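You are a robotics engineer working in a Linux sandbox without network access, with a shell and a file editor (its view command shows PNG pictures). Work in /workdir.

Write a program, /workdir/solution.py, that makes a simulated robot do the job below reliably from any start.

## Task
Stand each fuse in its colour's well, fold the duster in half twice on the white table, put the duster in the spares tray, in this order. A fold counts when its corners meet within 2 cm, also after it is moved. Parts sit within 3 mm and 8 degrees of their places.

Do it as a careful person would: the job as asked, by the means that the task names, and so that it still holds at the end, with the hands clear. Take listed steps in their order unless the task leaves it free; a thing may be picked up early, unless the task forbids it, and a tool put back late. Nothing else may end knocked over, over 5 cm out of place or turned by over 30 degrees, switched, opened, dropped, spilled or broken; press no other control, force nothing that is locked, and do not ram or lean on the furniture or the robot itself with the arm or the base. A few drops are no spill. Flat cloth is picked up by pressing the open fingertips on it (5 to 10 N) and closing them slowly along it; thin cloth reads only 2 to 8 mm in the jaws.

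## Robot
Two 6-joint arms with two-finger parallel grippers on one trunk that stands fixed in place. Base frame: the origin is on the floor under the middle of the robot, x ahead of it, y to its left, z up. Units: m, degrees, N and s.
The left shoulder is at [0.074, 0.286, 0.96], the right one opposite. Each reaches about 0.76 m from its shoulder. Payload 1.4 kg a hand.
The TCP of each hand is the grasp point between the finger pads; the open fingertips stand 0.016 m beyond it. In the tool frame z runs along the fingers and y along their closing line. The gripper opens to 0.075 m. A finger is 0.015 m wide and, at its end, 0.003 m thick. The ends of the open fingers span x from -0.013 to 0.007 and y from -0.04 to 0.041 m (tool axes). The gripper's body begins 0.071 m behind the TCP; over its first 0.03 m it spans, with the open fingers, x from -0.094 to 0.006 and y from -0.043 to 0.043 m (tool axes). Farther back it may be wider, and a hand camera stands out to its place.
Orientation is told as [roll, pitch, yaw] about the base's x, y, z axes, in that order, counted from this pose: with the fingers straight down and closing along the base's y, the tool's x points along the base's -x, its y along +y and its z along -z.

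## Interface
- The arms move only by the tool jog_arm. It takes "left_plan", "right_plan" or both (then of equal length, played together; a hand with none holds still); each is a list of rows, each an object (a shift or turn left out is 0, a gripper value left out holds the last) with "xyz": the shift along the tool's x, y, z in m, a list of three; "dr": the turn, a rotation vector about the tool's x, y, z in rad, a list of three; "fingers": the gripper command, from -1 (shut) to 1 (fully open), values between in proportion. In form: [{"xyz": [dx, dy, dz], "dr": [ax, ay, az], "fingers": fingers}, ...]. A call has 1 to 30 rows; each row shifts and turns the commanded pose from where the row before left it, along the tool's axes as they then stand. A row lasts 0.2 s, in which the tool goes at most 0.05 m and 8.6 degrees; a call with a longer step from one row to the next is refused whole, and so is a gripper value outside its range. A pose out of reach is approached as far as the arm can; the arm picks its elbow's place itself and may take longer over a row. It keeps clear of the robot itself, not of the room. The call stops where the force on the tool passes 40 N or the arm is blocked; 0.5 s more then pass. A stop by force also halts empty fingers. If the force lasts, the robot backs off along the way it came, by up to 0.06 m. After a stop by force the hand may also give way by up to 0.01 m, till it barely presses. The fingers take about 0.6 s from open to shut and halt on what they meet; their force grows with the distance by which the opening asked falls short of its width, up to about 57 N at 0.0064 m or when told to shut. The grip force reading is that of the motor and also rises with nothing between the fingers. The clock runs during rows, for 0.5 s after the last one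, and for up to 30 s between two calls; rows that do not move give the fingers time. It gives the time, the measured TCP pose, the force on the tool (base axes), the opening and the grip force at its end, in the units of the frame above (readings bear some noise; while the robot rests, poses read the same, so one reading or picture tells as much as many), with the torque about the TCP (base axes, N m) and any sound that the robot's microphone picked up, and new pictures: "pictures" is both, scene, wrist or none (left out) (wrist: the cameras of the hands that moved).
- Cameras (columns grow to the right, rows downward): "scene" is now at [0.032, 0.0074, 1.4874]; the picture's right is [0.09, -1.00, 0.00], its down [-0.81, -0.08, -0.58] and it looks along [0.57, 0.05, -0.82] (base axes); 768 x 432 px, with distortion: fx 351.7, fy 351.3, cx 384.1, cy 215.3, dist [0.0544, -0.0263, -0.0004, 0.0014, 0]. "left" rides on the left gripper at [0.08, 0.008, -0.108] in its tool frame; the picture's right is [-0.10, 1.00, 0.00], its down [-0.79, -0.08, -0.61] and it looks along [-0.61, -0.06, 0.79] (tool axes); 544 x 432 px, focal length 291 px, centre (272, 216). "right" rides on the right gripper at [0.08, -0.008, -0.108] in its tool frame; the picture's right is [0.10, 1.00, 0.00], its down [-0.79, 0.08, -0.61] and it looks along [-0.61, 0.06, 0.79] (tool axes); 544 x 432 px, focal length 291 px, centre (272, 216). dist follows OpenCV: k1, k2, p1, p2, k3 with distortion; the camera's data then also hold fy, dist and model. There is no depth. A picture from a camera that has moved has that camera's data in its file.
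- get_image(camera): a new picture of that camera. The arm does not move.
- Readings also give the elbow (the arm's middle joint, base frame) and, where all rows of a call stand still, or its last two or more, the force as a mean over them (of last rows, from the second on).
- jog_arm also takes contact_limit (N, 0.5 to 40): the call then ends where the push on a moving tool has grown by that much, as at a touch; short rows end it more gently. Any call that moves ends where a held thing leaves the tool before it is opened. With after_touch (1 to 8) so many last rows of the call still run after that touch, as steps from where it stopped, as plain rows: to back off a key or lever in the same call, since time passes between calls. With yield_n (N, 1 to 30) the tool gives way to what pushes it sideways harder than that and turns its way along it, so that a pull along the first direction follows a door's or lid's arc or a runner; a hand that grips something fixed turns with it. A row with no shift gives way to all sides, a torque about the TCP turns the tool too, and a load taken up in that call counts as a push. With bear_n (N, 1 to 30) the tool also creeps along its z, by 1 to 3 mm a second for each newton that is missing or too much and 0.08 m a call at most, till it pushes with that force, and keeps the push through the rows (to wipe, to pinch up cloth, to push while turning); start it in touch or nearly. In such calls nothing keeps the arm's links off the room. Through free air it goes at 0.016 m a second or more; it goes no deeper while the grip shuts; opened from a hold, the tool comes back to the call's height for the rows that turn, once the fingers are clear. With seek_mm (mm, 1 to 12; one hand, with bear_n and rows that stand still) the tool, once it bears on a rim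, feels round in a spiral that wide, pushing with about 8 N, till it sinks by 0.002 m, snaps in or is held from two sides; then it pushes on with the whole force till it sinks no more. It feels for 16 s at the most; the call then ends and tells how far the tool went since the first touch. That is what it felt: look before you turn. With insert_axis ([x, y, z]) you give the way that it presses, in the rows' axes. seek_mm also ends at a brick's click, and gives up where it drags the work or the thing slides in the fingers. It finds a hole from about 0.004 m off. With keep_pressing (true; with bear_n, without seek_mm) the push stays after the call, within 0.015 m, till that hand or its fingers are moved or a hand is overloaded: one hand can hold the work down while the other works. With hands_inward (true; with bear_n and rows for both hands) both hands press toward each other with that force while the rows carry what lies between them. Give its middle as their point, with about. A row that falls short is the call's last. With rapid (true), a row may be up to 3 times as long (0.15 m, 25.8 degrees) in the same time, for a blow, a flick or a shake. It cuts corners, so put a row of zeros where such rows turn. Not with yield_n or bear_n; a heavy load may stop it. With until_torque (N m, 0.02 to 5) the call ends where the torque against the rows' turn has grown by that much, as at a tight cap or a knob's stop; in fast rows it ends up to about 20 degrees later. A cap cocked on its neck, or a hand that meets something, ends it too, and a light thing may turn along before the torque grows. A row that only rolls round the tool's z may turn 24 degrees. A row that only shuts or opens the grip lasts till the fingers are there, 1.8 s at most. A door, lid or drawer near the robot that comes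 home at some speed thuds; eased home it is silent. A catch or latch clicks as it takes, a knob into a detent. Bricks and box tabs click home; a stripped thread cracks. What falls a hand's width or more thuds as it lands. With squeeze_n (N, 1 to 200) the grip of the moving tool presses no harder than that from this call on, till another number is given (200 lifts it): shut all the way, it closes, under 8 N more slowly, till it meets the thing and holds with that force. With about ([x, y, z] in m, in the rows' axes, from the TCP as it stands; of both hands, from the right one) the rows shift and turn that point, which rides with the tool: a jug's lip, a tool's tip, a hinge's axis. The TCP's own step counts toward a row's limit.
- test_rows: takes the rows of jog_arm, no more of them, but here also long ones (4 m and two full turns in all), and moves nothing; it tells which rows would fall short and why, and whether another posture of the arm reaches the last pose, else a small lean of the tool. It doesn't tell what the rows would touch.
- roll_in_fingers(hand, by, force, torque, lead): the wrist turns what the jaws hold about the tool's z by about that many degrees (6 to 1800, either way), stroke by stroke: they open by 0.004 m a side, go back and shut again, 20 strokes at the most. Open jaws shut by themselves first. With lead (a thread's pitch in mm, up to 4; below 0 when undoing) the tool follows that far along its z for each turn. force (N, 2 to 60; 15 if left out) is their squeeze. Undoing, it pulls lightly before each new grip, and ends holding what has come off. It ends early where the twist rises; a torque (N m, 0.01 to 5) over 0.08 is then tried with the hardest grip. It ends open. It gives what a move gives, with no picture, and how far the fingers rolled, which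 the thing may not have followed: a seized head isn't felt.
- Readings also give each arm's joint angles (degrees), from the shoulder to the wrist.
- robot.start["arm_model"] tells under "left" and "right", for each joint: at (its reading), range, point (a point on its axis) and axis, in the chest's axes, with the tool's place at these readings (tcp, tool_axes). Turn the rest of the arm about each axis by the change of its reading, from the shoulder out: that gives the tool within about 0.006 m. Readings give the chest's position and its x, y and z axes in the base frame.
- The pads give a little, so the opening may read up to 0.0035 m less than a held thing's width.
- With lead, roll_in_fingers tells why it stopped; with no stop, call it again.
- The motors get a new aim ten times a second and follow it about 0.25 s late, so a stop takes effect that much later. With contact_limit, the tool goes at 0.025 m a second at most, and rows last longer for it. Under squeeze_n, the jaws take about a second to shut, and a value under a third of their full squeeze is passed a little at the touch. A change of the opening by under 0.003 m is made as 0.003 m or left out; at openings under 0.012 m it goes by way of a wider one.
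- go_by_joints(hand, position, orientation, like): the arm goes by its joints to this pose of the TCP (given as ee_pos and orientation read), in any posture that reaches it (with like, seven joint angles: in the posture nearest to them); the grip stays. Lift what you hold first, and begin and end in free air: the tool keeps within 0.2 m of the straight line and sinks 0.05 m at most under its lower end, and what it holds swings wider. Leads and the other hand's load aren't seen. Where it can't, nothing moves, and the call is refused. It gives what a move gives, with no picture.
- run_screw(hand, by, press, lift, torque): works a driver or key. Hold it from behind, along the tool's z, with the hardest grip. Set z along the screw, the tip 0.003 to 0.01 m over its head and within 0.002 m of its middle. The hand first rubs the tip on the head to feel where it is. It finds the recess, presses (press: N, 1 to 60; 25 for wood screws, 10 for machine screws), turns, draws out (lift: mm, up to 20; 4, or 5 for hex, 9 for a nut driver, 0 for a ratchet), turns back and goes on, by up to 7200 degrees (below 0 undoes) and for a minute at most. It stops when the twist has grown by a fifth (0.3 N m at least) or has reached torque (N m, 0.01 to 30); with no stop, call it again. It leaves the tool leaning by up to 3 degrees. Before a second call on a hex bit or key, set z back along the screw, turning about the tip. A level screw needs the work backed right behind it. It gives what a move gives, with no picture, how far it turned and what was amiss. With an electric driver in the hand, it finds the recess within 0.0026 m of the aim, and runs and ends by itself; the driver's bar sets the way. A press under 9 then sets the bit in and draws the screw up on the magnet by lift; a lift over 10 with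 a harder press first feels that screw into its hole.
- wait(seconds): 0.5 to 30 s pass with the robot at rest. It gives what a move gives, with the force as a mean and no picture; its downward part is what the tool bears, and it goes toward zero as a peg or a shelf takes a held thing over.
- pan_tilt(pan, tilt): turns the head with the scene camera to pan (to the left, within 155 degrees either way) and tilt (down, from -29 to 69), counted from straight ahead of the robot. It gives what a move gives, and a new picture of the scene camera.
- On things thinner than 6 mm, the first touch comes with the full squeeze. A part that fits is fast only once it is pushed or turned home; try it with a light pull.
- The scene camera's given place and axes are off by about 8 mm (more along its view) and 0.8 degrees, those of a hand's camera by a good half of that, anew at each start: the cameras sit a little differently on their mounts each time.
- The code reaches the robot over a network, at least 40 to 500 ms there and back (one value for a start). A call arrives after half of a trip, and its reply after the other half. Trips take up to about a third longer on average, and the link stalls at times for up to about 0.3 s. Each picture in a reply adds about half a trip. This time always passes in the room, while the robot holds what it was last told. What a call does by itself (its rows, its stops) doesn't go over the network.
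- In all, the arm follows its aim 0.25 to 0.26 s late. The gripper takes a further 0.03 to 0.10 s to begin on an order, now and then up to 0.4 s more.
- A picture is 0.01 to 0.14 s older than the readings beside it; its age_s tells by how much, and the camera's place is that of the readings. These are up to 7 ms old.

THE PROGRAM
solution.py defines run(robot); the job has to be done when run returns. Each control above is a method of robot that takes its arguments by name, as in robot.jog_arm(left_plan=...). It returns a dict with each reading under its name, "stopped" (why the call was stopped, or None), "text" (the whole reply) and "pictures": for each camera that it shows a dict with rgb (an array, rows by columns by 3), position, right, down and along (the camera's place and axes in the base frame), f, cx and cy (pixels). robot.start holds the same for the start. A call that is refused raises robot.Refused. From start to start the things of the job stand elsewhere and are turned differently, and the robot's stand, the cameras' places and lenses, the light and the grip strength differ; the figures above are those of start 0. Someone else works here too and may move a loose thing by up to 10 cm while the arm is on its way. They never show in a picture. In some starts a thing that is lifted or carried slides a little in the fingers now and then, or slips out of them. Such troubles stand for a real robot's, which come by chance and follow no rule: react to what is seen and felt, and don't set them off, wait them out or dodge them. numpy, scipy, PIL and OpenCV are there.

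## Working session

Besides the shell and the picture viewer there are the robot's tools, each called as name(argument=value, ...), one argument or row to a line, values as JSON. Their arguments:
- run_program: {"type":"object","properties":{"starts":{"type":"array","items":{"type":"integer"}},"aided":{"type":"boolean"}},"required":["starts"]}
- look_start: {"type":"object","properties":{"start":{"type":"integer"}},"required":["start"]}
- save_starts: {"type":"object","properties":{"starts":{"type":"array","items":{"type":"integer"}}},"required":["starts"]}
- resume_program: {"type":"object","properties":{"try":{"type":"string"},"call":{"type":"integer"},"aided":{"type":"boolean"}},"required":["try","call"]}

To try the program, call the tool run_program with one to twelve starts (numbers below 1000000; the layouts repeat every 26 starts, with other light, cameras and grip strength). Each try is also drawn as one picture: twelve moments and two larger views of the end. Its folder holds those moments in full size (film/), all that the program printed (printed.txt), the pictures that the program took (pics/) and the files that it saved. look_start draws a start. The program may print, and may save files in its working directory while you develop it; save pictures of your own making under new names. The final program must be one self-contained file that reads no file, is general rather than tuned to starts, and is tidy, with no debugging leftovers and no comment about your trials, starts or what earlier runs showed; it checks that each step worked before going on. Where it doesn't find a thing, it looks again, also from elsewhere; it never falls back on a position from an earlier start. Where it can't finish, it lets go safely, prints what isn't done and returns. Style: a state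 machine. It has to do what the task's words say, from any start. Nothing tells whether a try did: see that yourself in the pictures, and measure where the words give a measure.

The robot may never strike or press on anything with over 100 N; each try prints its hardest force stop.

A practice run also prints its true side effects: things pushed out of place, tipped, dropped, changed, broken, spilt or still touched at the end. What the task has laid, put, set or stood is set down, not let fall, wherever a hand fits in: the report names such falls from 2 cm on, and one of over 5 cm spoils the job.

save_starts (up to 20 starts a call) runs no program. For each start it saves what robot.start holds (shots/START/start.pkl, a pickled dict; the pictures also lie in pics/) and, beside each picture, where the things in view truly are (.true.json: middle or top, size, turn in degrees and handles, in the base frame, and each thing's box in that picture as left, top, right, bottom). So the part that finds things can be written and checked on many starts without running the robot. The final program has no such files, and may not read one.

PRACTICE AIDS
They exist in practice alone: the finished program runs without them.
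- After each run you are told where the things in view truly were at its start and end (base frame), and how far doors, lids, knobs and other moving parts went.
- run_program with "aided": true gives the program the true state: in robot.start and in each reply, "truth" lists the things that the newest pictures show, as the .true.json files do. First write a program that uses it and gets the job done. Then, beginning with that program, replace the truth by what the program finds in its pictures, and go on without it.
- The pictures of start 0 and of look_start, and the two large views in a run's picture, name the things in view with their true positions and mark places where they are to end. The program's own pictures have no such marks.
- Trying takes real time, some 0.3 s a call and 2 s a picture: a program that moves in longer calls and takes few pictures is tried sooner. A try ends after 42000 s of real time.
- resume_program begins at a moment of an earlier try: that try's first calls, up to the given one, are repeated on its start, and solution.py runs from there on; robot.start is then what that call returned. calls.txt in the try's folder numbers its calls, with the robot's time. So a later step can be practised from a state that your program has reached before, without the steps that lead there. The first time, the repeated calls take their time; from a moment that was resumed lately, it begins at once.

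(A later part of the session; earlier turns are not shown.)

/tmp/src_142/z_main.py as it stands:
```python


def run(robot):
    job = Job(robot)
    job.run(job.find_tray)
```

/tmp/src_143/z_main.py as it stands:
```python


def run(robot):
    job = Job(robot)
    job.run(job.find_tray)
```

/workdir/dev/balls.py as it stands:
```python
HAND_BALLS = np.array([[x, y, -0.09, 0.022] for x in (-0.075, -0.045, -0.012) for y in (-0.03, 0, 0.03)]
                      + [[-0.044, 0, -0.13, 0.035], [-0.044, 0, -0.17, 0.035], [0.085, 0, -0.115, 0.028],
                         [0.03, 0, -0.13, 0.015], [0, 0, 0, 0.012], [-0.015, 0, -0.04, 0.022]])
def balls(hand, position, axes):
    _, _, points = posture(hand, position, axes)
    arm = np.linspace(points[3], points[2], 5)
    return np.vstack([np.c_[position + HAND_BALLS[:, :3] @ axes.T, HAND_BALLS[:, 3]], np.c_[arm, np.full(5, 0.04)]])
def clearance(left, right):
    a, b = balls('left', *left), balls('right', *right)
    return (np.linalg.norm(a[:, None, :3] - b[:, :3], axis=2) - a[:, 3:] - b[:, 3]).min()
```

View /tmp/a.png

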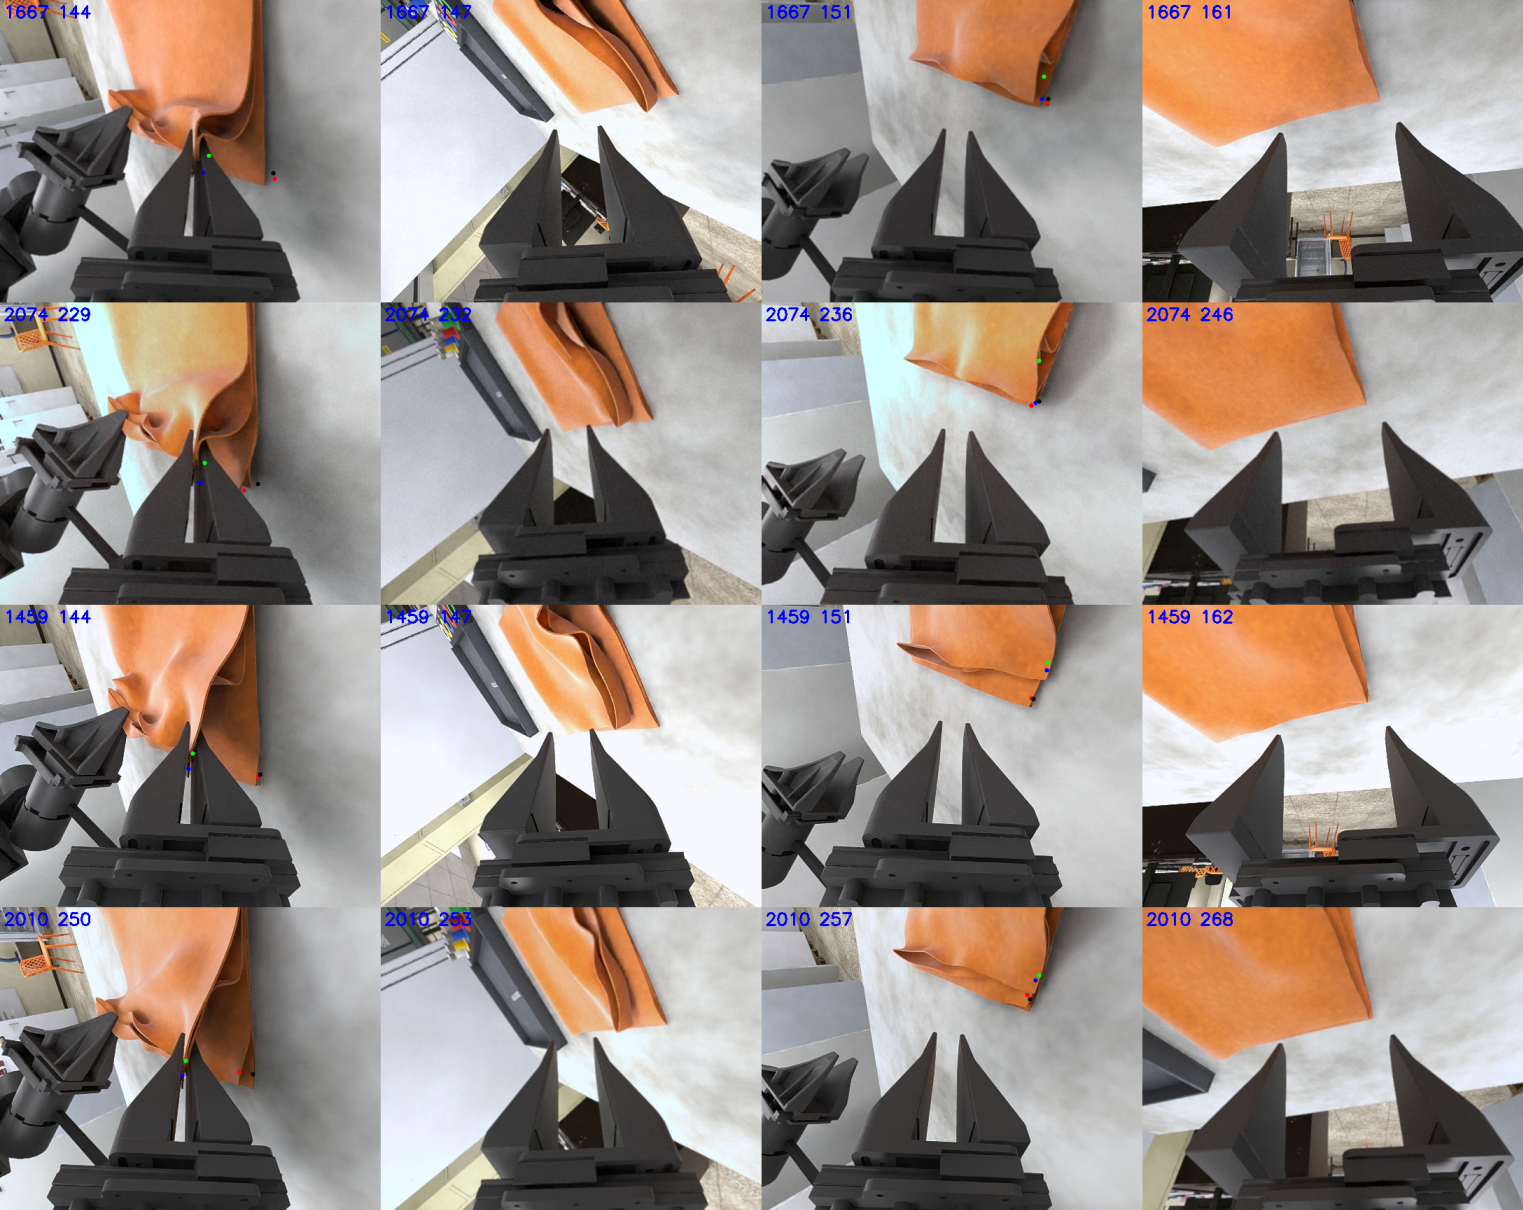

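```bash
cd /workdir; ls runs | tail -1; diff -r /tmp/src_143 src | head -70; grep -n "def stance" -A8 src/a_geom.py; grep -n "def tool" -A6 src/a_geom.py; grep -h "pinned" runs/142_start*/trace.txt | awk '{print $2}' | tr '\n' ' '; sed -n 60,85p dev/mock.py
```

```text
145_start1697
diff -r /tmp/src_143/f_cloth_job.py src/f_cloth_job.py
275a276,285
>     def hang_and_lower(self, path):
>         """Let the duster hang clear of the table, then lead its held edge through depths and heights."""
>         self.sweep([(0, 0.166, 0.3), (-0.06, 0.169, 0.405)], 0.03)
>         self.sweep([(depth, 0.169, height) for depth, height in [(-0.04, 0.38), *path]], 0.022, onward=True)
> 
>     def drag_edge(self):
>         """Drag the free edge over the table, which draws out what has curled under."""
>         self.hang_and_lower([(0.05, 0.328), (0.11, 0.25), (0.26, 0.23)])
>         return self.lay_half
> 
277c287
<         """Let the duster hang, and lay its lower half down with the free edge toward the robot.
---
>         """Lay the duster's lower half down with the free edge toward the robot.
281,284c291
<         self.attempt('lay the duster out', 24)
<         self.sweep([(0, 0.166, 0.3), (-0.06, 0.169, 0.405)], 0.03)
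<         self.sweep([(-0.04, 0.169, 0.38), *np.linspace((0.05, 0.169, 0.328), (0.27, 0.169, 0.11), 6)],
<                    0.022, onward=True)
---
>         self.hang_and_lower(np.linspace((0.05, 0.328), (0.27, 0.11), 6))
318,321c325,329
<         if abs(length - DUSTER_SIDE) > 0.035 or gap(edge.origin, self.bench.origin) > 0.16:
<             return self.lay_half if self.tries['lay the duster out'] % 4 else self.drop_step
<         if crooked > 0.014 and self.tries['lay the duster out'] % 4:
<             return self.lay_half
---
>         useless = abs(length - DUSTER_SIDE) > 0.035 or gap(edge.origin, self.bench.origin) > 0.16
>         if (useless or crooked > 0.014) and self.attempt('lay the free edge straight', 40) % 4:
>             return self.drag_edge
>         if useless:
>             return self.drop_step
99:def stance(yaw, lean, tilt):
100-    """Tool axes that are leaned to point ahead, with the wrist then tilted over to the left."""
101-    return turn(-np.radians(tilt) * toward(yaw)) @ tool(yaw, lean)
102-
103-
104-def sidelong(bearing, slope, roll):
105-    """Tool axes that point along a bearing, down a slope. Rolled by 90, they close upright."""
106-    axes = tool(bearing, 90 - slope)
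107-    return turn(-np.radians(roll) * axes[:, 2]) @ axes
93:def tool(yaw, lean=0.0, bearing=None):
94-    """Tool axes, fingers down and turned by yaw, then leaned to point toward the bearing."""
95-    bearing = yaw if bearing is None else bearing
96-    return turn(-np.radians(lean) * toward(bearing + 90)) @ axes_of(0, 0, yaw)
97-
98-
99-def stance(yaw, lean, tilt):
4 18 4 22 4 26 4 22 4 26 4 18 4 22 4 22 4 4 18 4 22 4 24 4 18         if CLOTH:
            P=cloth(); [poly(np.array([P[0]+(P[1]-P[0])*(i+a)/8+(P[3]-P[0])*(j+b)/8 for a in (0,1) for b in (0,1)]),(235,130,40)) for i in range(8) for j in range(8)]; TRUTH['duster']=dict(own_corners=P.tolist(),top_z=0.75)
        if camera!='scene':
            for side in (-1,1): poly(s.p[camera]+np.array([[.0046,side*(s.w[camera]/2+.0023),.0158],[0.0046,side*s.w[camera]/2,-.05],[0.0046,side*(s.w[camera]/2+.03),-.05]])@s.R[camera].T,(35,35,35))
        pic['rgb']=cv2.resize(im,None,fx=1/Z,fy=1/Z,interpolation=cv2.INTER_AREA)
        return s.reply(pictures={camera:pic})
CLOTH=len(sys.argv)>2
_init=Job.__init__
def init(self,robot): global JOB; JOB=self; _init(self,robot)
Job.__init__=init
def cloth():
    states=[l.split()[1] for l in open('states.txt')]
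    def rect(F,d,r,l,n=0): return np.array([F.point(x,y) for x,y in ((n,l),(n,r),(d,r),(d,l))])
    if 'stow' in states: return rect(JOB.tray,0.25,-0.09,0.09,0.065)
    if 'take_square' in states: return rect(JOB.duster,0.185,0,0.185)
    if 'fold_over' in states: return rect(JOB.place,0.18,-0.135,0.05)
    if 'raise_end' in states: return rect(JOB.place,0.18,0,0.37)
    if 'fold_back' in states: return rect(JOB.bench,0.22,-0.185,0.185,0.04)
    if 'spread' in states: return rect(JOB.bench,0.39,-0.165,0.205,0.02)
    o=TR.point(0.13,0.51); R=turn(np.radians(TR.yaw-9)*UP)
    return np.array([o+R@[x,y,0] for x,y in ((0.104,0.122),(-0.12,-0.01),(-0.016,-0.102),(0.2,-0.045))])
exec(open('/workdir/dev/balls.py').read())
t=time.time(); run(Mock()); print('time',time.time()-t)
```

```bash
cd /workdir && python dev/build.py extra=w1 && V=0 python dev/mock.py 3 c 2>&1 | tail -2 | cut -c1-200; python dev/build.py final && awk 'length>110' solution.py; cp solution.py /tmp/solution_146.py; rm -rf /tmp/src_146; cp -r src /tmp/src_146
```

```text
2164 lines
Not done: stand the fuses in their wells
time 7.940427541732788
2015 lines
```

run_program(
  starts=[1702,1703,1704,1705,1706,1707,1708,1709,1710,1711,1712,1713],
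)

```text
start 1702: the program ran to its end; ended at 586 s after 315 calls; force stops 0; side effects: none; picture: runs/146_start1702/film.png
truly, at the start (base frame, m): green spare fuse middle [0.278, -0.248, 0.769], turned -93.0 degrees; red spare fuse middle [0.289, -0.133, 0.769], turned -97.0 degrees; blue spare fuse middle [0.327, -0.425, 0.769], turned -71.0 degrees; yellow spare fuse middle [0.294, -0.201, 0.769], turned -89.0 degrees; white spare fuse middle [0.289, -0.311, 0.769], turned -88.0 degrees; duster middle [0.431, 0.251, 0.762], its own corners [[0.367, 0.334, 0.741], [0.355, 0.205, 0.768], [0.417, 0.148, 0.741], [0.533, 0.374, 0.741]], 29% lying open; white table top [0.499, 0.047, 0.74], turned -80.0 degrees; spares tray top [0.545, -0.249, 0.744], turned -80.0 degrees; spares tray middle [0.514, -0.254, 0.755], turned -80.0 degrees
truly, at the end (base frame, m): green spare fuse middle [0.373, -0.174, 0.773], turned -135.0 degrees; red spare fuse middle [0.381, -0.226, 0.773], turned -114.0 degrees; blue spare fuse middle [0.39, -0.276, 0.773], turned -69.0 degrees; yellow spare fuse middle [0.398, -0.326, 0.773], turned -109.0 degrees; white spare fuse middle [0.406, -0.376, 0.773], turned -117.0 degrees; duster middle [0.543, -0.252, 0.749], its own corners [[0.44, -0.184, 0.746], [0.441, -0.183, 0.748], [0.439, -0.186, 0.749], [0.441, -0.185, 0.745]], 26% lying open; white table top [0.499, 0.047, 0.74], turned -80.0 degrees; spares tray top [0.545, -0.249, 0.744], turned -80.0 degrees; spares tray middle [0.514, -0.254, 0.755], turned -80.0 degrees
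The job is done.

start 1703: the program ran to its end; ended at 539 s after 258 calls; force stops 0; side effects: none; picture: runs/146_start1703/film.png
truly, at the start (base frame, m): green spare fuse middle [0.347, -0.313, 0.769], turned -78.0 degrees; red spare fuse middle [0.381, -0.116, 0.769], turned -55.0 degrees; blue spare fuse middle [0.384, -0.422, 0.769], turned -68.0 degrees; yellow spare fuse middle [0.3, -0.123, 0.769], turned -52.0 degrees; white spare fuse middle [0.33, -0.269, 0.769], turned -44.0 degrees; duster middle [0.439, 0.206, 0.762], its own corners [[0.367, 0.283, 0.741], [0.368, 0.153, 0.768], [0.435, 0.103, 0.741], [0.528, 0.339, 0.741]], 29% lying open; white table top [0.527, 0.011, 0.74], turned -75.0 degrees; spares tray top [0.603, -0.28, 0.744], turned -75.0 degrees; spares tray middle [0.573, -0.288, 0.755], turned -75.0 degrees
truly, at the end (base frame, m): green spare fuse middle [0.422, -0.223, 0.773], turned -38.0 degrees; red spare fuse middle [0.437, -0.272, 0.773], turned -55.0 degrees; blue spare fuse middle [0.45, -0.322, 0.773], turned -68.0 degrees; yellow spare fuse middle [0.463, -0.372, 0.773], turned -42.0 degrees; white spare fuse middle [0.478, -0.42, 0.773], turned -44.0 degrees; duster middle [0.6, -0.285, 0.748], its own corners [[0.526, -0.187, 0.747], [0.524, -0.19, 0.748], [0.521, -0.192, 0.751], [0.526, -0.184, 0.745]], 26% lying open; white table top [0.527, 0.011, 0.74], turned -75.0 degrees; spares tray top [0.603, -0.28, 0.744], turned -75.0 degrees; spares tray middle [0.573, -0.288, 0.755], turned -75.0 degrees
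The job is done.

start 1704: the program ran to its end; ended at 536 s after 287 calls; force stops 0; side effects: none; picture: runs/146_start1704/film.png
truly, at the start (base frame, m): green spare fuse middle [0.334, -0.312, 0.769], turned -83.0 degrees; red spare fuse middle [0.346, -0.11, 0.769], turned -68.0 degrees; blue spare fuse middle [0.347, -0.473, 0.769], turned -62.0 degrees; yellow spare fuse middle [0.302, -0.183, 0.769], turned -58.0 degrees; white spare fuse middle [0.328, -0.248, 0.769], turned -64.0 degrees; duster middle [0.449, 0.201, 0.762], its own corners [[0.383, 0.283, 0.741], [0.373, 0.154, 0.768], [0.437, 0.098, 0.741], [0.548, 0.327, 0.741]], 29% lying open; white table top [0.521, -0.001, 0.74], turned -79.0 degrees; spares tray top [0.574, -0.296, 0.744], turned -79.0 degrees; spares tray middle [0.543, -0.302, 0.755], turned -79.0 degrees
truly, at the end (base frame, m): green spare fuse middle [0.399, -0.225, 0.773], turned -84.0 degrees; red spare fuse middle [0.408, -0.276, 0.773], turned -68.0 degrees; blue spare fuse middle [0.418, -0.326, 0.773], turned -65.0 degrees; yellow spare fuse middle [0.428, -0.376, 0.773], turned -58.0 degrees; white spare fuse middle [0.438, -0.426, 0.773], turned -64.0 degrees; duster middle [0.57, -0.312, 0.749], its own corners [[0.482, -0.224, 0.747], [0.481, -0.229, 0.748], [0.48, -0.229, 0.755], [0.483, -0.229, 0.745]], 26% lying open; white table top [0.521, -0.001, 0.74], turned -79.0 degrees; spares tray top [0.574, -0.296, 0.744], turned -79.0 degrees; spares tray middle [0.543, -0.302, 0.755], turned -79.0 degrees
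The job is done.

start 1705: the program ran to its end; ended at 590 s after 309 calls; force stops 0; side effects: none; picture: runs/146_start1705/film.png
truly, at the start (base frame, m): green spare fuse middle [0.32, -0.288, 0.769], turned -56.0 degrees; red spare fuse middle [0.3, -0.082, 0.769], turned -102.0 degrees; blue spare fuse middle [0.361, -0.422, 0.769], turned -104.0 degrees; yellow spare fuse middle [0.318, -0.231, 0.769], turned -62.0 degrees; white spare fuse middle [0.347, -0.367, 0.769], turned -88.0 degrees; duster middle [0.415, 0.23, 0.762], its own corners [[0.344, 0.307, 0.741], [0.344, 0.177, 0.768], [0.411, 0.127, 0.741], [0.504, 0.363, 0.741]], 29% lying open; white table top [0.503, 0.034, 0.74], turned -75.0 degrees; spares tray top [0.578, -0.256, 0.744], turned -75.0 degrees; spares tray middle [0.548, -0.264, 0.755], turned -75.0 degrees
truly, at the end (base frame, m): green spare fuse middle [0.398, -0.199, 0.773], turned -56.0 degrees; red spare fuse middle [0.411, -0.249, 0.773], turned -102.0 degrees; blue spare fuse middle [0.425, -0.298, 0.773], turned -104.0 degrees; yellow spare fuse middle [0.438, -0.348, 0.773], turned -62.0 degrees; white spare fuse middle [0.452, -0.396, 0.773], turned -89.0 degrees; duster middle [0.574, -0.272, 0.749], its own corners [[0.49, -0.183, 0.747], [0.487, -0.181, 0.748], [0.487, -0.182, 0.753], [0.49, -0.187, 0.745]], 26% lying open; white table top [0.503, 0.034, 0.74], turned -75.0 degrees; spares tray top [0.578, -0.256, 0.744], turned -75.0 degrees; spares tray middle [0.548, -0.264, 0.755], turned -75.0 degrees
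The job is done.

start 1706: the program ran to its end; ended at 486 s after 264 calls; force stops 0; side effects: none; picture: runs/146_start1706/film.png
truly, at the start (base frame, m): green spare fuse middle [0.306, -0.284, 0.769], turned -70.0 degrees; red spare fuse middle [0.279, -0.124, 0.769], turned -102.0 degrees; blue spare fuse middle [0.499, -0.452, 0.769], turned -71.0 degrees; yellow spare fuse middle [0.332, -0.216, 0.769], turned -81.0 degrees; white spare fuse middle [0.342, -0.345, 0.769], turned -86.0 degrees; duster middle [0.42, 0.24, 0.762], its own corners [[0.349, 0.317, 0.741], [0.347, 0.187, 0.768], [0.414, 0.136, 0.741], [0.51, 0.371, 0.741]], 29% lying open; white table top [0.505, 0.043, 0.74], turned -75.0 degrees; spares tray top [0.576, -0.249, 0.744], turned -75.0 degrees; spares tray middle [0.546, -0.257, 0.755], turned -75.0 degrees
truly, at the end (base frame, m): green spare fuse middle [0.397, -0.189, 0.773], turned -70.0 degrees; red spare fuse middle [0.41, -0.239, 0.773], turned -141.0 degrees; blue spare fuse middle [0.423, -0.289, 0.773], turned -71.0 degrees; yellow spare fuse middle [0.436, -0.339, 0.773], turned -81.0 degrees; white spare fuse middle [0.448, -0.388, 0.773], turned -86.0 degrees; duster middle [0.568, -0.253, 0.749], its own corners [[0.485, -0.163, 0.747], [0.484, -0.161, 0.748], [0.482, -0.166, 0.75], [0.485, -0.165, 0.745]], 25% lying open; white table top [0.505, 0.043, 0.74], turned -75.0 degrees; spares tray top [0.576, -0.249, 0.744], turned -75.0 degrees; spares tray middle [0.546, -0.257, 0.755], turned -75.0 degrees
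The job is done.

start 1707: the program ran to its end; ended at 523 s after 287 calls; force stops 0; side effects: none; picture: runs/146_start1707/film.png
truly, at the start (base frame, m): green spare fuse middle [0.344, -0.306, 0.769], turned -85.0 degrees; red spare fuse middle [0.368, -0.11, 0.769], turned -98.0 degrees; blue spare fuse middle [0.382, -0.433, 0.769], turned -71.0 degrees; yellow spare fuse middle [0.324, -0.259, 0.769], turned -60.0 degrees; white spare fuse middle [0.365, -0.375, 0.769], turned -80.0 degrees; duster middle [0.441, 0.207, 0.762], its own corners [[0.371, 0.285, 0.741], [0.369, 0.155, 0.768], [0.436, 0.104, 0.741], [0.532, 0.339, 0.741]], 29% lying open; white table top [0.526, 0.01, 0.74], turned -76.0 degrees; spares tray top [0.597, -0.282, 0.744], turned -76.0 degrees; spares tray middle [0.567, -0.29, 0.755], turned -76.0 degrees
truly, at the end (base frame, m): green spare fuse middle [0.419, -0.223, 0.773], turned -46.0 degrees; red spare fuse middle [0.431, -0.272, 0.773], turned -98.0 degrees; blue spare fuse middle [0.444, -0.32, 0.773], turned -72.0 degrees; yellow spare fuse middle [0.457, -0.371, 0.773], turned -59.0 degrees; white spare fuse middle [0.469, -0.42, 0.773], turned -80.0 degrees; duster middle [0.589, -0.291, 0.75], its own corners [[0.526, -0.185, 0.747], [0.529, -0.184, 0.748], [0.526, -0.187, 0.755], [0.525, -0.189, 0.745]], 25% lying open; white table top [0.526, 0.01, 0.74], turned -76.0 degrees; spares tray top [0.597, -0.282, 0.744], turned -76.0 degrees; spares tray middle [0.567, -0.29, 0.755], turned -76.0 degrees
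The job is done.

start 1708: the program ran to its end; ended at 499 s after 282 calls; force stops 0; side effects: none; picture: runs/146_start1708/film.png
truly, at the start (base frame, m): green spare fuse middle [0.299, -0.283, 0.769], turned -80.0 degrees; red spare fuse middle [0.252, -0.119, 0.769], turned -88.0 degrees; blue spare fuse middle [0.326, -0.393, 0.769], turned -78.0 degrees; yellow spare fuse middle [0.278, -0.201, 0.769], turned -99.0 degrees; white spare fuse middle [0.311, -0.342, 0.769], turned -83.0 degrees; duster middle [0.422, 0.238, 0.762], its own corners [[0.356, 0.319, 0.741], [0.347, 0.189, 0.768], [0.411, 0.135, 0.741], [0.52, 0.364, 0.741]], 29% lying open; white table top [0.496, 0.036, 0.74], turned -79.0 degrees; spares tray top [0.551, -0.259, 0.744], turned -79.0 degrees; spares tray middle [0.521, -0.265, 0.755], turned -79.0 degrees
truly, at the end (base frame, m): green spare fuse middle [0.376, -0.189, 0.773], turned -80.0 degrees; red spare fuse middle [0.386, -0.24, 0.773], turned -137.0 degrees; blue spare fuse middle [0.396, -0.29, 0.773], turned -38.0 degrees; yellow spare fuse middle [0.407, -0.34, 0.773], turned -130.0 degrees; white spare fuse middle [0.416, -0.39, 0.773], turned -84.0 degrees; duster middle [0.55, -0.267, 0.749], its own corners [[0.457, -0.189, 0.747], [0.452, -0.189, 0.748], [0.45, -0.194, 0.755], [0.459, -0.191, 0.745]], 26% lying open; white table top [0.496, 0.036, 0.74], turned -79.0 degrees; spares tray top [0.551, -0.259, 0.744], turned -79.0 degrees; spares tray middle [0.521, -0.265, 0.755], turned -79.0 degrees
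The job is done.

start 1709: the program ran to its end; ended at 647 s after 312 calls; force stops 0; side effects: none; picture: runs/146_start1709/film.png
truly, at the start (base frame, m): green spare fuse middle [0.291, -0.306, 0.769], turned -87.0 degrees; red spare fuse middle [0.353, -0.138, 0.769], turned -96.0 degrees; blue spare fuse middle [0.422, -0.507, 0.769], turned -84.0 degrees; yellow spare fuse middle [0.283, -0.181, 0.769], turned -100.0 degrees; white spare fuse middle [0.318, -0.396, 0.769], turned -75.0 degrees; duster middle [0.466, 0.178, 0.762], its own corners [[0.407, 0.265, 0.741], [0.388, 0.136, 0.768], [0.448, 0.077, 0.741], [0.573, 0.297, 0.741]], 29% lying open; white table top [0.525, -0.028, 0.74], turned -83.0 degrees; spares tray top [0.558, -0.326, 0.744], turned -83.0 degrees; spares tray middle [0.527, -0.33, 0.755], turned -83.0 degrees
truly, at the end (base frame, m): green spare fuse middle [0.389, -0.244, 0.773], turned -89.0 degrees; red spare fuse middle [0.394, -0.295, 0.773], turned -95.0 degrees; blue spare fuse middle [0.401, -0.345, 0.773], turned -84.0 degrees; yellow spare fuse middle [0.407, -0.397, 0.773], turned -100.0 degrees; white spare fuse middle [0.414, -0.447, 0.773], turned -73.0 degrees; duster middle [0.559, -0.334, 0.748], its own corners [[0.482, -0.238, 0.747], [0.48, -0.237, 0.748], [0.479, -0.239, 0.757], [0.482, -0.237, 0.745]], 26% lying open; white table top [0.525, -0.028, 0.74], turned -83.0 degrees; spares tray top [0.558, -0.326, 0.744], turned -83.0 degrees; spares tray middle [0.528, -0.33, 0.755], turned -83.0 degrees
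The job is done.

start 1710: the program ran to its end; ended at 524 s after 281 calls; force stops 0; side effects: none; picture: runs/146_start1710/film.png
truly, at the start (base frame, m): green spare fuse middle [0.308, -0.295, 0.769], turned -72.0 degrees; red spare fuse middle [0.418, -0.094, 0.769], turned -107.0 degrees; blue spare fuse middle [0.345, -0.399, 0.769], turned -73.0 degrees; yellow spare fuse middle [0.317, -0.187, 0.769], turned -72.0 degrees; white spare fuse middle [0.325, -0.34, 0.769], turned -91.0 degrees; duster middle [0.437, 0.219, 0.762], its own corners [[0.37, 0.3, 0.741], [0.363, 0.17, 0.768], [0.428, 0.116, 0.741], [0.533, 0.347, 0.741]], 29% lying open; white table top [0.515, 0.019, 0.74], turned -78.0 degrees; spares tray top [0.575, -0.275, 0.744], turned -78.0 degrees; spares tray middle [0.545, -0.281, 0.755], turned -78.0 degrees
truly, at the end (base frame, m): green spare fuse middle [0.398, -0.209, 0.773], turned -72.0 degrees; red spare fuse middle [0.409, -0.258, 0.773], turned -106.0 degrees; blue spare fuse middle [0.42, -0.308, 0.773], turned -72.0 degrees; yellow spare fuse middle [0.431, -0.359, 0.773], turned -71.0 degrees; white spare fuse middle [0.443, -0.408, 0.773], turned -51.0 degrees; duster middle [0.572, -0.285, 0.748], its own corners [[0.48, -0.202, 0.747], [0.481, -0.202, 0.748], [0.478, -0.209, 0.756], [0.481, -0.204, 0.745]], 25% lying open; white table top [0.515, 0.019, 0.74], turned -78.0 degrees; spares tray top [0.575, -0.275, 0.744], turned -78.0 degrees; spares tray middle [0.545, -0.281, 0.755], turned -78.0 degrees
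The job is done.

start 1711: the program ran to its end; ended at 788 s after 435 calls; force stops 0; side effects: none; picture: runs/146_start1711/film.png
truly, at the start (base frame, m): green spare fuse middle [0.276, -0.317, 0.769], turned -78.0 degrees; red spare fuse middle [0.289, -0.129, 0.769], turned -100.0 degrees; blue spare fuse middle [0.366, -0.522, 0.769], turned -104.0 degrees; yellow spare fuse middle [0.236, -0.159, 0.769], turned -85.0 degrees; white spare fuse middle [0.256, -0.412, 0.769], turned -71.0 degrees; duster middle [0.447, 0.17, 0.762], its own corners [[0.39, 0.258, 0.741], [0.367, 0.13, 0.768], [0.424, 0.069, 0.741], [0.558, 0.284, 0.741]], 29% lying open; white table top [0.497, -0.039, 0.74], turned -85.0 degrees; spares tray top [0.519, -0.338, 0.744], turned -85.0 degrees; spares tray middle [0.488, -0.341, 0.755], turned -85.0 degrees
truly, at the end (base frame, m): green spare fuse middle [0.364, -0.248, 0.782], turned -147.0 degrees; red spare fuse middle [0.358, -0.301, 0.773], turned -130.0 degrees; blue spare fuse middle [0.362, -0.351, 0.773], turned -105.0 degrees; yellow spare fuse middle [0.366, -0.403, 0.773], turned -155.0 degrees; white spare fuse middle [0.37, -0.454, 0.773], turned -132.0 degrees; duster middle [0.518, -0.342, 0.748], its own corners [[0.424, -0.26, 0.747], [0.426, -0.265, 0.748], [0.425, -0.265, 0.756], [0.424, -0.261, 0.745]], 26% lying open; white table top [0.497, -0.039, 0.74], turned -85.0 degrees; spares tray top [0.519, -0.338, 0.744], turned -85.0 degrees; spares tray middle [0.488, -0.341, 0.755], turned -85.0 degrees
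The job is done.

start 1712: the program ran to its end; ended at 580 s after 289 calls; force stops 0; side effects: none; picture: runs/146_start1712/film.png
truly, at the start (base frame, m): green spare fuse middle [0.356, -0.258, 0.769], turned -73.0 degrees; red spare fuse middle [0.36, -0.096, 0.769], turned -88.0 degrees; blue spare fuse middle [0.412, -0.395, 0.769], turned -78.0 degrees; yellow spare fuse middle [0.344, -0.151, 0.769], turned -85.0 degrees; white spare fuse middle [0.382, -0.335, 0.769], turned -79.0 degrees; duster middle [0.438, 0.271, 0.762], its own corners [[0.364, 0.345, 0.741], [0.368, 0.215, 0.768], [0.437, 0.167, 0.741], [0.523, 0.406, 0.741]], 29% lying open; white table top [0.531, 0.077, 0.74], turned -73.0 degrees; spares tray top [0.614, -0.211, 0.744], turned -73.0 degrees; spares tray middle [0.584, -0.22, 0.755], turned -73.0 degrees
truly, at the end (base frame, m): green spare fuse middle [0.433, -0.159, 0.773], turned -63.0 degrees; red spare fuse middle [0.448, -0.209, 0.773], turned -88.0 degrees; blue spare fuse middle [0.463, -0.258, 0.773], turned -68.0 degrees; yellow spare fuse middle [0.478, -0.307, 0.773], turned -85.0 degrees; white spare fuse middle [0.492, -0.355, 0.773], turned -69.0 degrees; duster middle [0.613, -0.222, 0.748], its own corners [[0.522, -0.141, 0.747], [0.52, -0.144, 0.747], [0.517, -0.144, 0.749], [0.521, -0.141, 0.745]], 25% lying open; white table top [0.531, 0.077, 0.74], turned -73.0 degrees; spares tray top [0.614, -0.211, 0.744], turned -73.0 degrees; spares tray middle [0.584, -0.22, 0.755], turned -73.0 degrees
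The job is done.

start 1713: the program ran to its end; ended at 793 s after 394 calls; force stops 0; side effects: none; picture: runs/146_start1713/film.png
truly, at the start (base frame, m): green spare fuse middle [0.413, -0.256, 0.769], turned -87.0 degrees; red spare fuse middle [0.463, -0.034, 0.769], turned -60.0 degrees; blue spare fuse middle [0.441, -0.379, 0.769], turned -74.0 degrees; yellow spare fuse middle [0.423, -0.125, 0.769], turned -63.0 degrees; white spare fuse middle [0.44, -0.297, 0.769], turned -100.0 degrees; duster middle [0.571, 0.246, 0.762], its own corners [[0.508, 0.33, 0.741], [0.493, 0.201, 0.768], [0.555, 0.144, 0.741], [0.674, 0.368, 0.741]], 29% lying open; white table top [0.636, 0.041, 0.74], turned -81.0 degrees; spares tray top [0.677, -0.256, 0.744], turned -81.0 degrees
truly, at the end (base frame, m): green spare fuse middle [0.506, -0.178, 0.773], turned -88.0 degrees; red spare fuse middle [0.514, -0.229, 0.773], turned -60.0 degrees; blue spare fuse middle [0.521, -0.28, 0.773], turned -73.0 degrees; yellow spare fuse middle [0.529, -0.331, 0.773], turned -70.0 degrees; white spare fuse middle [0.537, -0.381, 0.773], turned -69.0 degrees; duster middle [0.675, -0.265, 0.748], its own corners [[0.59, -0.169, 0.746], [0.595, -0.169, 0.748], [0.598, -0.173, 0.752], [0.594, -0.173, 0.745]], 26% lying open; white table top [0.636, 0.041, 0.74], turned -81.0 degrees; spares tray top [0.677, -0.256, 0.744], turned -81.0 degrees; spares tray middle [0.647, -0.26, 0.755], turned -81.0 degrees
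The job is done.
```

```bash
cd /workdir; for s in 1711 1713; do ls runs/146_start$s/pics | grep png | tr '\n' ' ' | sed 's/.png//g; s/_scene/s/g; s/_left/l/g; s/_right/r/g'; echo; done; sed -n 110,410p src/e_job.py
```

```text
000l 000r 000s 003s 004s 006r 008r 011r 014r 016r 019r 021r 025l 028l 031l 033l 036l 038s 040r 047r 062s 064r 071r 079r 093s 095r 097r 100r 102r 104r 107r 109r 112r 114r 120r 134s 136r 138r 140r 143r 145r 147r 150r 152r 154r 161r 175s 177r 179r 181r 183r 186r 188r 190r 192r 195r 201r 215s 217r 219r 221r 224r 226r 228r 230r 232r 233s 235s 237r 239r 241r 243r 245r 248r 250r 252r 253s 255s 257r 259r 261r 263r 265r 267r 270r 272r 273s 275s 277r 279r 281r 283r 285r 287r 290r 292r 293s 295s 297r 299r 301r 303r 305r 307r 310r 312r 313s 315s 316s 318l 319r 331s 336s 338l 339r 352s 355l 356r 360s 365s 368l 369r 371l 372r 376s 381s 383l 384r 403l 404r 412r 426s 428r 430l 449s 457r 473s 479s 
000l 000r 000s 003s 004s 006r 009r 011r 014r 016r 019r 021r 025l 028l 031l 033l 036l 038s 041r 049r 062r 071r 086s 088r 096r 102r 109r 115r 124s 126r 132r 146s 148r 154r 163s 165r 171r 180r 191s 192s 194l 195r 208s 213s 215l 216r 230s 238s 241l 242r 246s 251s 254l 255r 257l 258r 262s 267s 270l 271r 273l 274r 276l 277r 279l 280r 284s 289s 292l 293r 295l 296r 298l 299r 301l 302r 306s 311s 314l 315r 317l 318r 320l 321r 323l 324r 328s 333s 335l 336r 356l 357r 367r 379s 381r 383l 401s 408r 427s 434s 
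    def calibrate(self):
        rig, shots, tips, whole = self.rig, [], {}, None
        scene = rig.picture('scene')
        for hand in ('right', 'left'):
            for yaw, lean, distance, slant in RING_VIEWS[hand]:
                pose = viewpoint(hand, self.tray.origin, tool(yaw, lean, 90), distance,
                                 self.level(0.13), slant)
                if pose:
                    rig.travel({hand: pose}, self.level(0.13))
                    view = rig.picture(hand)
                    rings = find_rings(view, self.tray)
                    shots.append((hand, view, *rig.reading(hand), rings))
                    if len(rings) == len(COLOURS):
                        whole = whole or tray_from_rings(view, rings)
            bare = self.tray.point(-0.02, 0.27 + 0.05 * (hand == 'left'), 0.14)
            rig.travel({hand: within_reach(hand, bare, tool(self.tray.yaw))}, self.level(0.13))
            view, (position, axes) = rig.picture(hand), rig.reading(hand)
            self.park([hand])
            ground = np.max([view.rgb] + [shot[1].rgb for shot in shots if shot[0] == hand], 0)
            pixels = fingertip_pixels(ground, view.project(position + OPEN_APEXES @ axes.T))
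            if pixels is not None:
                tips[hand] = view, position, axes, pixels
        if whole is None or len(tips) < 2:
            return self.find_tray
        models, head_errors, tray, misfit = calibrate(
            [shot for shot in shots if shot[4]], tips, (scene, find_rings(scene, whole)), whole)
        note('calibrated', misfit, [len(shot[4]) for shot in shots], tray.origin, tray.yaw)
        if misfit > 2.5:
            return self.find_tray
        rig.models, rig.head_errors, self.tray = models, head_errors, tray
        return self.survey_fuses

    # -------------------------------------------------------------------------------- fuses

    def seat(self, colour):
        """A fuse as it stands in its well."""
        well = self.tray.well(colour)
        return Fuse(colour, at_level(well, self.level(WELL_FLOOR + FUSE_LENGTH / 2)), UP, well[2])

    def is_seated(self, view, colour, least=0.21):
        seat = self.seat(colour)
        seen = seat.fitted(view, 0.003 * np.eye(3)[:2], reaches=(3, 2))
        hole = view.sample(self.tray.well(colour) + circle(0.5 * WELL_RADIUS, 8)[0])
        return (colour_name(hole) == colour and seen.support(view) > least
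                and gap(seen.middle, seat.middle) < 0.005)

    def note_fuses(self, view, middle, half, wanted=COLOURS, fallen=False):
        """Take note of the fuses round about a place that stand on the table, and, if asked, of
        those that have fallen over or onto the tray; tells their colours."""
        kinds = [(find, height, ground) for ground in (0, WELL_TOP)
                 for find, height in ((standing_fuses, FUSE_LENGTH), (lying_fuses, FUSE_RADIUS))]
        seen = [(support, fuse) for find, height, ground in (kinds if fallen else kinds[:1])
                for support, fuse in find(view, at_level(middle, self.level(ground + height)), half)
                if support > 0.38 and fuse.colour in set(wanted) - self.seated
                and self.tray.ground(fuse.middle) == ground and self.tray.over_table(fuse.middle)]
        note('  fuses', [(s, f.colour, f.lies, f.middle) for s, f in seen] if fallen else '')
        found = {fuse.colour: fuse for _, fuse in sorted(seen, key=lambda entry: entry[0])}
        self.loose.update(found)
        return set(found)

    def missing(self):
        return set(COLOURS) - self.seated - set(self.loose)

    def survey_fuses(self):
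        """See from the head which fuses are in their wells and where the others are."""
        self.park()
        view = self.rig.look('scene')
        self.tray = locate_tray(view, self.tray) or self.tray
        self.seated = {colour for colour in COLOURS if self.is_seated(view, colour)}
        self.note_fuses(view, self.tray.point(0, 0.05), 0.36)
        note('survey', self.seated, {c: f.middle for c, f in self.loose.items()})
        return self.search_fuses if self.missing() else self.choose_fuse

    def search_fuses(self):
        """Look for the fuses that the head doesn't see with the right hand's camera."""
        attempt = self.attempt('find all the fuses', 14)
        for depth, left in SEARCH_PLACES:
            target = self.tray.point(depth, left)
            poses = [viewpoint('right', target, tool(yaw), 0.28, self.level(0.13), 20)
                     for yaw in np.roll((0, 45, -45, 80), 1 - attempt)]
            if any(poses) and self.missing():
                self.rig.travel({'right': next(filter(None, poses))}, self.level(0.13))
                view = self.rig.look('right')
                self.seated |= {colour for colour in self.missing() if self.is_seated(view, colour, 0.27)}
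                self.note_fuses(view, target, 0.25, self.missing(), fallen=True)
        if set(self.loose) - self.seated or not self.missing():
            return self.choose_fuse
        self.turn_head(attempt)
        return self.survey_fuses

    def obstacles(self, colour):
        """The middles of the fuses other than this one."""
        others = [fuse for c, fuse in self.loose.items() if c != colour]
        return np.array([fuse.middle for fuse in others + [self.seat(c) for c in self.seated]]
                        ).reshape(-1, 3)

    def plan_grasp(self, fuse):
        """The cost, and the tool axes for picking a fuse up and for standing it in its well."""
        others = self.obstacles(fuse.colour)
        yaws = wrapped(heading(fuse.axis) + np.array([0, 180])) if fuse.lies else range(-90, 121, 10)

        def cost(fuse, yaw, lean, opening):
            axes = tool(yaw, lean)
            position = fuse_hold(fuse, axes)
            if not (reachable('right', position, axes) and reachable('right', position + 0.06 * UP, axes)):
                return np.inf
            ahead, aside = Frame(fuse.middle, yaw).local(others)
            room = np.hypot(np.maximum(np.abs(ahead - 0.008) - 0.02, 0),
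                            np.maximum(np.abs(aside) - opening / 2 - 0.012, 0)) - FUSE_RADIUS
            return 6000 * max(0, 0.012 - room.min(initial=1)) + 0.1 * abs(yaw - 10)

        best = np.inf, None, None
        for lean in range(-36, 45, 4):
            picks = {yaw: cost(fuse, yaw, lean, FUSE_OPENING) for yaw in yaws}
            puts = {yaw: cost(self.seat(fuse.colour), yaw, lean, 0.034) + 0.2 * abs(yaw - self.tray.yaw)
                    for yaw in range(-60, 91, 10)}
            pick, put = min(picks, key=picks.get), min(puts, key=puts.get)
            total = picks[pick] + puts[put] + max(lean, -2 * lean) + 10 * max(0, lean - 32, -20 - lean)
            if total < best[0]:
                best = total, tool(pick, lean), tool(put, lean)
        return best

    def choose_fuse(self):
        self.loose = {colour: fuse for colour, fuse in self.loose.items() if colour not in self.seated}
        if not self.loose:
            return self.choose_places
        costs = {colour: self.plan_grasp(fuse)[0] + 200 * self.tray.clearance(fuse.middle)
                 + 40 * self.tries[f'pick up the {colour} fuse'] for colour, fuse in self.loose.items()}
        self.fuse = self.loose[min(costs, key=costs.get)]
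        return self.approach_fuse

    def approach_fuse(self):
        """Hover over the fuse and see it from close by, till it is where the hand goes down."""
        rig, colour = self.rig, self.fuse.colour
        self.attempt(f'pick up the {colour} fuse', 10)
        cost, *self.grasp = self.plan_grasp(self.fuse)
        if cost == np.inf:
            raise Trouble(f'the {colour} fuse is out of reach')
        hover = fuse_hold(self.fuse, self.grasp[0]) + (0.08 if self.fuse.lies else 0.06) * UP, self.grasp[0]
        rig.travel({'right': hover}, self.level(0.11), opening=FUSE_OPENING)
        view = rig.look('right')
        del self.loose[colour]
        if not (colour in self.note_fuses(view, self.fuse.middle, 0.13)
                or self.note_fuses(view, self.fuse.middle, 0.13, [colour], fallen=True)):
            return self.search_fuses
        moved, self.fuse = gap(self.fuse.middle, self.loose[colour].middle), self.loose[colour]
        note('fuse', colour, self.fuse.middle, 'moved', moved)
        return self.approach_fuse if moved > 0.012 else self.grasp_fuse

    def grasp_fuse(self):
        rig, axes = self.rig, self.grasp[0]
        position = fuse_hold(self.fuse, axes)
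        rig.arrive({'right': (position + 0.04 * UP, axes)})
        if rig.move({'right': [(position, axes)]}, step=0.01, onward=True, contact_limit=8):
            rig.jog({'right': [{'fingers': fingers(2 * FUSE_RADIUS + 0.005)}, {'fingers': -1}]})
            if self.holds_fuse():
                position, axes = rig.pose('right')
                note('grasped', (self.fuse.top - position) @ axes, rig.opening('right'))
                self.held = Fuse(self.fuse.colour, (self.fuse.middle - position) @ axes * [1, 0, 1],
                                 self.fuse.axis @ axes * [1, 0, 1])
                return self.stand_fuse if self.fuse.lies else self.carry_fuse
        return self.withdraw

    def holds_fuse(self):
        return (abs(self.rig.opening('right') - 2 * FUSE_RADIUS + 0.001) < 0.004
                and self.rig.reply['right_gripper_force'] > 20)

    def withdraw(self):
        """Open the fingers and rise straight up, clear of the fuses."""
        self.rig.grip(['right'], 0.034 if self.rig.opening('right') < 0.03 else FUSE_OPENING)
        position, axes = self.rig.pose('right')
        self.rig.move({'right': [(at_level(position, max(position[2] + 0.05, self.level(0.1))), axes)]},
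                      step=0.015)
        del self.loose[self.fuse.colour]
        return self.survey_fuses

    def stand_fuse(self):
        """Lay a fallen fuse down where there is room, take it slantwise, and turn it upright."""
        def room(spot):
            swept = np.linspace(spot.point(-0.11, 0), spot.point(0.11, 0), 9)
            gaps = np.linalg.norm(flat(swept[:, None] - things), axis=2)
            return gaps.min(initial=self.tray.clearance(swept).min())

        def poses(spot):
            laid = turn(np.radians(spot.yaw + 90 - heading(self.grasp[0][:, 1])) * UP) @ self.grasp[0]
            hold = (0.0075 * UP - 0.022 * toward(spot.yaw)) @ tool(spot.yaw, 40)
            stages = (FUSE_RADIUS, 40), (0.04, 40), (0.04, 0), (0.04, -50), (FUSE_LENGTH / 2, -50)
            return [(spot.point(0, 0, FUSE_RADIUS) - laid @ self.held.middle, laid)] + [
                (spot.point(0, 0, height) + tool(spot.yaw, lean) @ hold, tool(spot.yaw, lean))
                for height, lean in stages]

        rig = self.rig
        duster = Outline(rig.look('scene'), self.tray.point(0.1, 0.5))
        things = np.vstack([self.obstacles(self.fuse.colour), duster.rim])
        spots = [Frame(self.tray.point(depth, left), yaw) for depth, left, yaw in itertools.product(
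            np.arange(-0.07, 0.15, 0.04), (0.21, 0.25, 0.29), range(-90, 151, 20))]
        way = next((way for way in map(poses, sorted(spots, key=room, reverse=True))
                    if all(reachable('right', *pose) for pose in way)), None)
        if way is None:
            raise Trouble(f'there is no room to stand the {self.fuse.colour} fuse up')
        note('  stand at', self.tray.local(way[0][0]), heading(way[0][1][:, 1]) - 90)
        rig.travel({'right': (way[0][0] + 0.015 * UP, way[0][1])}, self.level(0.09), step=0.02)
        rig.move({'right': way[:1]}, step=0.008)
        rig.grip(['right'], 0.034)
        rig.move({'right': [(way[1][0] + 0.004 * UP, way[1][1])]}, step=0.008)
        rig.move({'right': way[1:2]})
        rig.grip(['right'], 0)
        note('  regrasped', rig.opening('right'), 1e3 * (rig.pose('right')[0] - way[1][0]), peek(self, ['right', 'scene']))
        if self.holds_fuse():
            rig.move({'right': way[2:5]}, step=0.012)
            rig.move({'right': way[5:]}, step=0.006)
            note('  stood', 1e3 * (rig.pose('right')[0] - way[5][0]), peek(self, ['right', 'scene']))
        return self.withdraw

    def in_hand(self):
        """The held fuse, in the base frame."""
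        position, axes = self.rig.pose('right')
        return Fuse(self.held.colour, position + axes @ self.held.middle, axes @ self.held.axis)

    def upright_at(self, foot, axes):
        """The pose, near these axes, that holds the fuse upright with its foot at a point."""
        axes = turn(np.cross(axes @ self.held.axis, UP)) @ axes
        return foot - axes @ self.held.foot, axes

    def carry_fuse(self):
        """Take the fuse to its well: low where the way is free, else over the other fuses."""
        start, well = self.fuse.foot, self.tray.well(self.fuse.colour)
        others = self.obstacles(self.fuse.colour)

        def free(way):
            points = np.concatenate([np.linspace(a, b, 20) for a, b in zip(way, way[1:])])
            return np.linalg.norm(flat(points[:, None] - others), axis=2).min(initial=1) > 0.038

        ways = [[start, well]] + [[start, well - depth * toward(self.tray.yaw), well]
                                  for depth in (0.05, 0.09, -0.05)]
        way = next(filter(free, ways), None)
        points = np.concatenate([np.linspace(a, b, 2 + int(gap(a, b) / 0.012))[1:]
                                 for a, b in itertools.pairwise([start] + (way or ways[0]))])
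        depth, _ = self.tray.local(points)
        ground = np.where(depth > 0.01, TRAY_HEIGHT, WELL_TOP)
        ground = np.clip(ground + 0.02 - self.tray.clearance(points), 0, ground)
        points[:, 2] = self.level(0.012 + (ground if way else FUSE_LENGTH + 0.004))
        rotation = turn_between(*self.grasp)
        route = [within_reach('right', *self.upright_at(point, turn(share * rotation) @ self.grasp[0]))
                 for point, share in zip(points, np.linspace(0, 1, len(points)))]
        route.append(self.upright_at(well + 0.012 * UP, self.grasp[1]))
        self.rig.move({'right': route}, step=0.02)
        return self.aim_fuse if self.holds_fuse() else self.withdraw

    def aim_fuse(self):
        """See how the fuse sits in the fingers, and where its well is."""
        self.attempt(f'get the {self.fuse.colour} fuse into its well', 12)
        view, expected = self.rig.look('right'), self.in_hand()
        position, axes = self.rig.pose('right')
        seen = held_fuse(view, expected, axes)
        note('in hand', seen.edge_fit(view), (seen.foot - expected.foot) @ axes,
             np.degrees(np.cross(expected.axis, seen.axis)) @ axes)
        if seen.edge_fit(view) > 0.3:
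            self.held = Fuse(seen.colour, (seen.middle - position) @ axes, seen.axis @ axes)
        sunk = self.level(WELL_TOP) - self.in_hand().foot[2]
        if sunk > 0:
            self.rig.shift('right', (sunk + 0.012) * UP, step=0.01)
            return self.aim_fuse if self.holds_fuse() else self.withdraw
        tray = locate_tray(view, self.tray)
        if tray is None:
            self.rig.shift('right', 0.06 * UP)
            tray = locate_tray(self.rig.look('scene'), self.tray)
            if tray is None:
                return self.aim_fuse
        moved, self.tray = gap(tray.well(seen.colour), self.tray.well(seen.colour)), tray
        note('tray moved', moved)
        if moved < 0.012:
            return self.insert_fuse
        self.fuse = self.in_hand()
        self.grasp[0] = self.rig.pose('right')[1]
        return self.carry_fuse

    def insert_fuse(self):
        rig, colour = self.rig, self.fuse.colour
        well = self.tray.well(colour)
        floor = at_level(well, self.level(WELL_FLOOR))
        rig.arrive({'right': self.upright_at(well + 0.004 * UP, self.grasp[1])}, 0.0007, 6)
        rig.move({'right': [self.upright_at(floor - 0.003 * UP, self.grasp[1])]}, step=0.006, onward=True)
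        note('  lowered', 1e3 * (self.in_hand().foot - floor), rig.reply['right_wrist_force'])
        if not self.holds_fuse():
            return self.withdraw
        astray = gap(self.in_hand().foot, floor) > 0.007
        if not astray and 0.003 < self.in_hand().foot[2] - floor[2] < 0.013:
            rig.move({'right': [self.upright_at(floor - 0.016 * UP, self.grasp[1])]}, step=0.006,
                     onward=True)
            note('  pushed', 1e3 * (self.in_hand().foot - floor), rig.reply['right_wrist_force'])
        if astray or self.in_hand().foot[2] > floor[2] + 0.008:
            rig.move({'right': [self.upright_at(well + 0.012 * UP, self.grasp[1])]}, step=0.012,
                     onward=True)
            return self.aim_fuse
        rig.move({'right': [rig.pose('right')]}, step=0.006, onward=True)
        return self.withdraw
```

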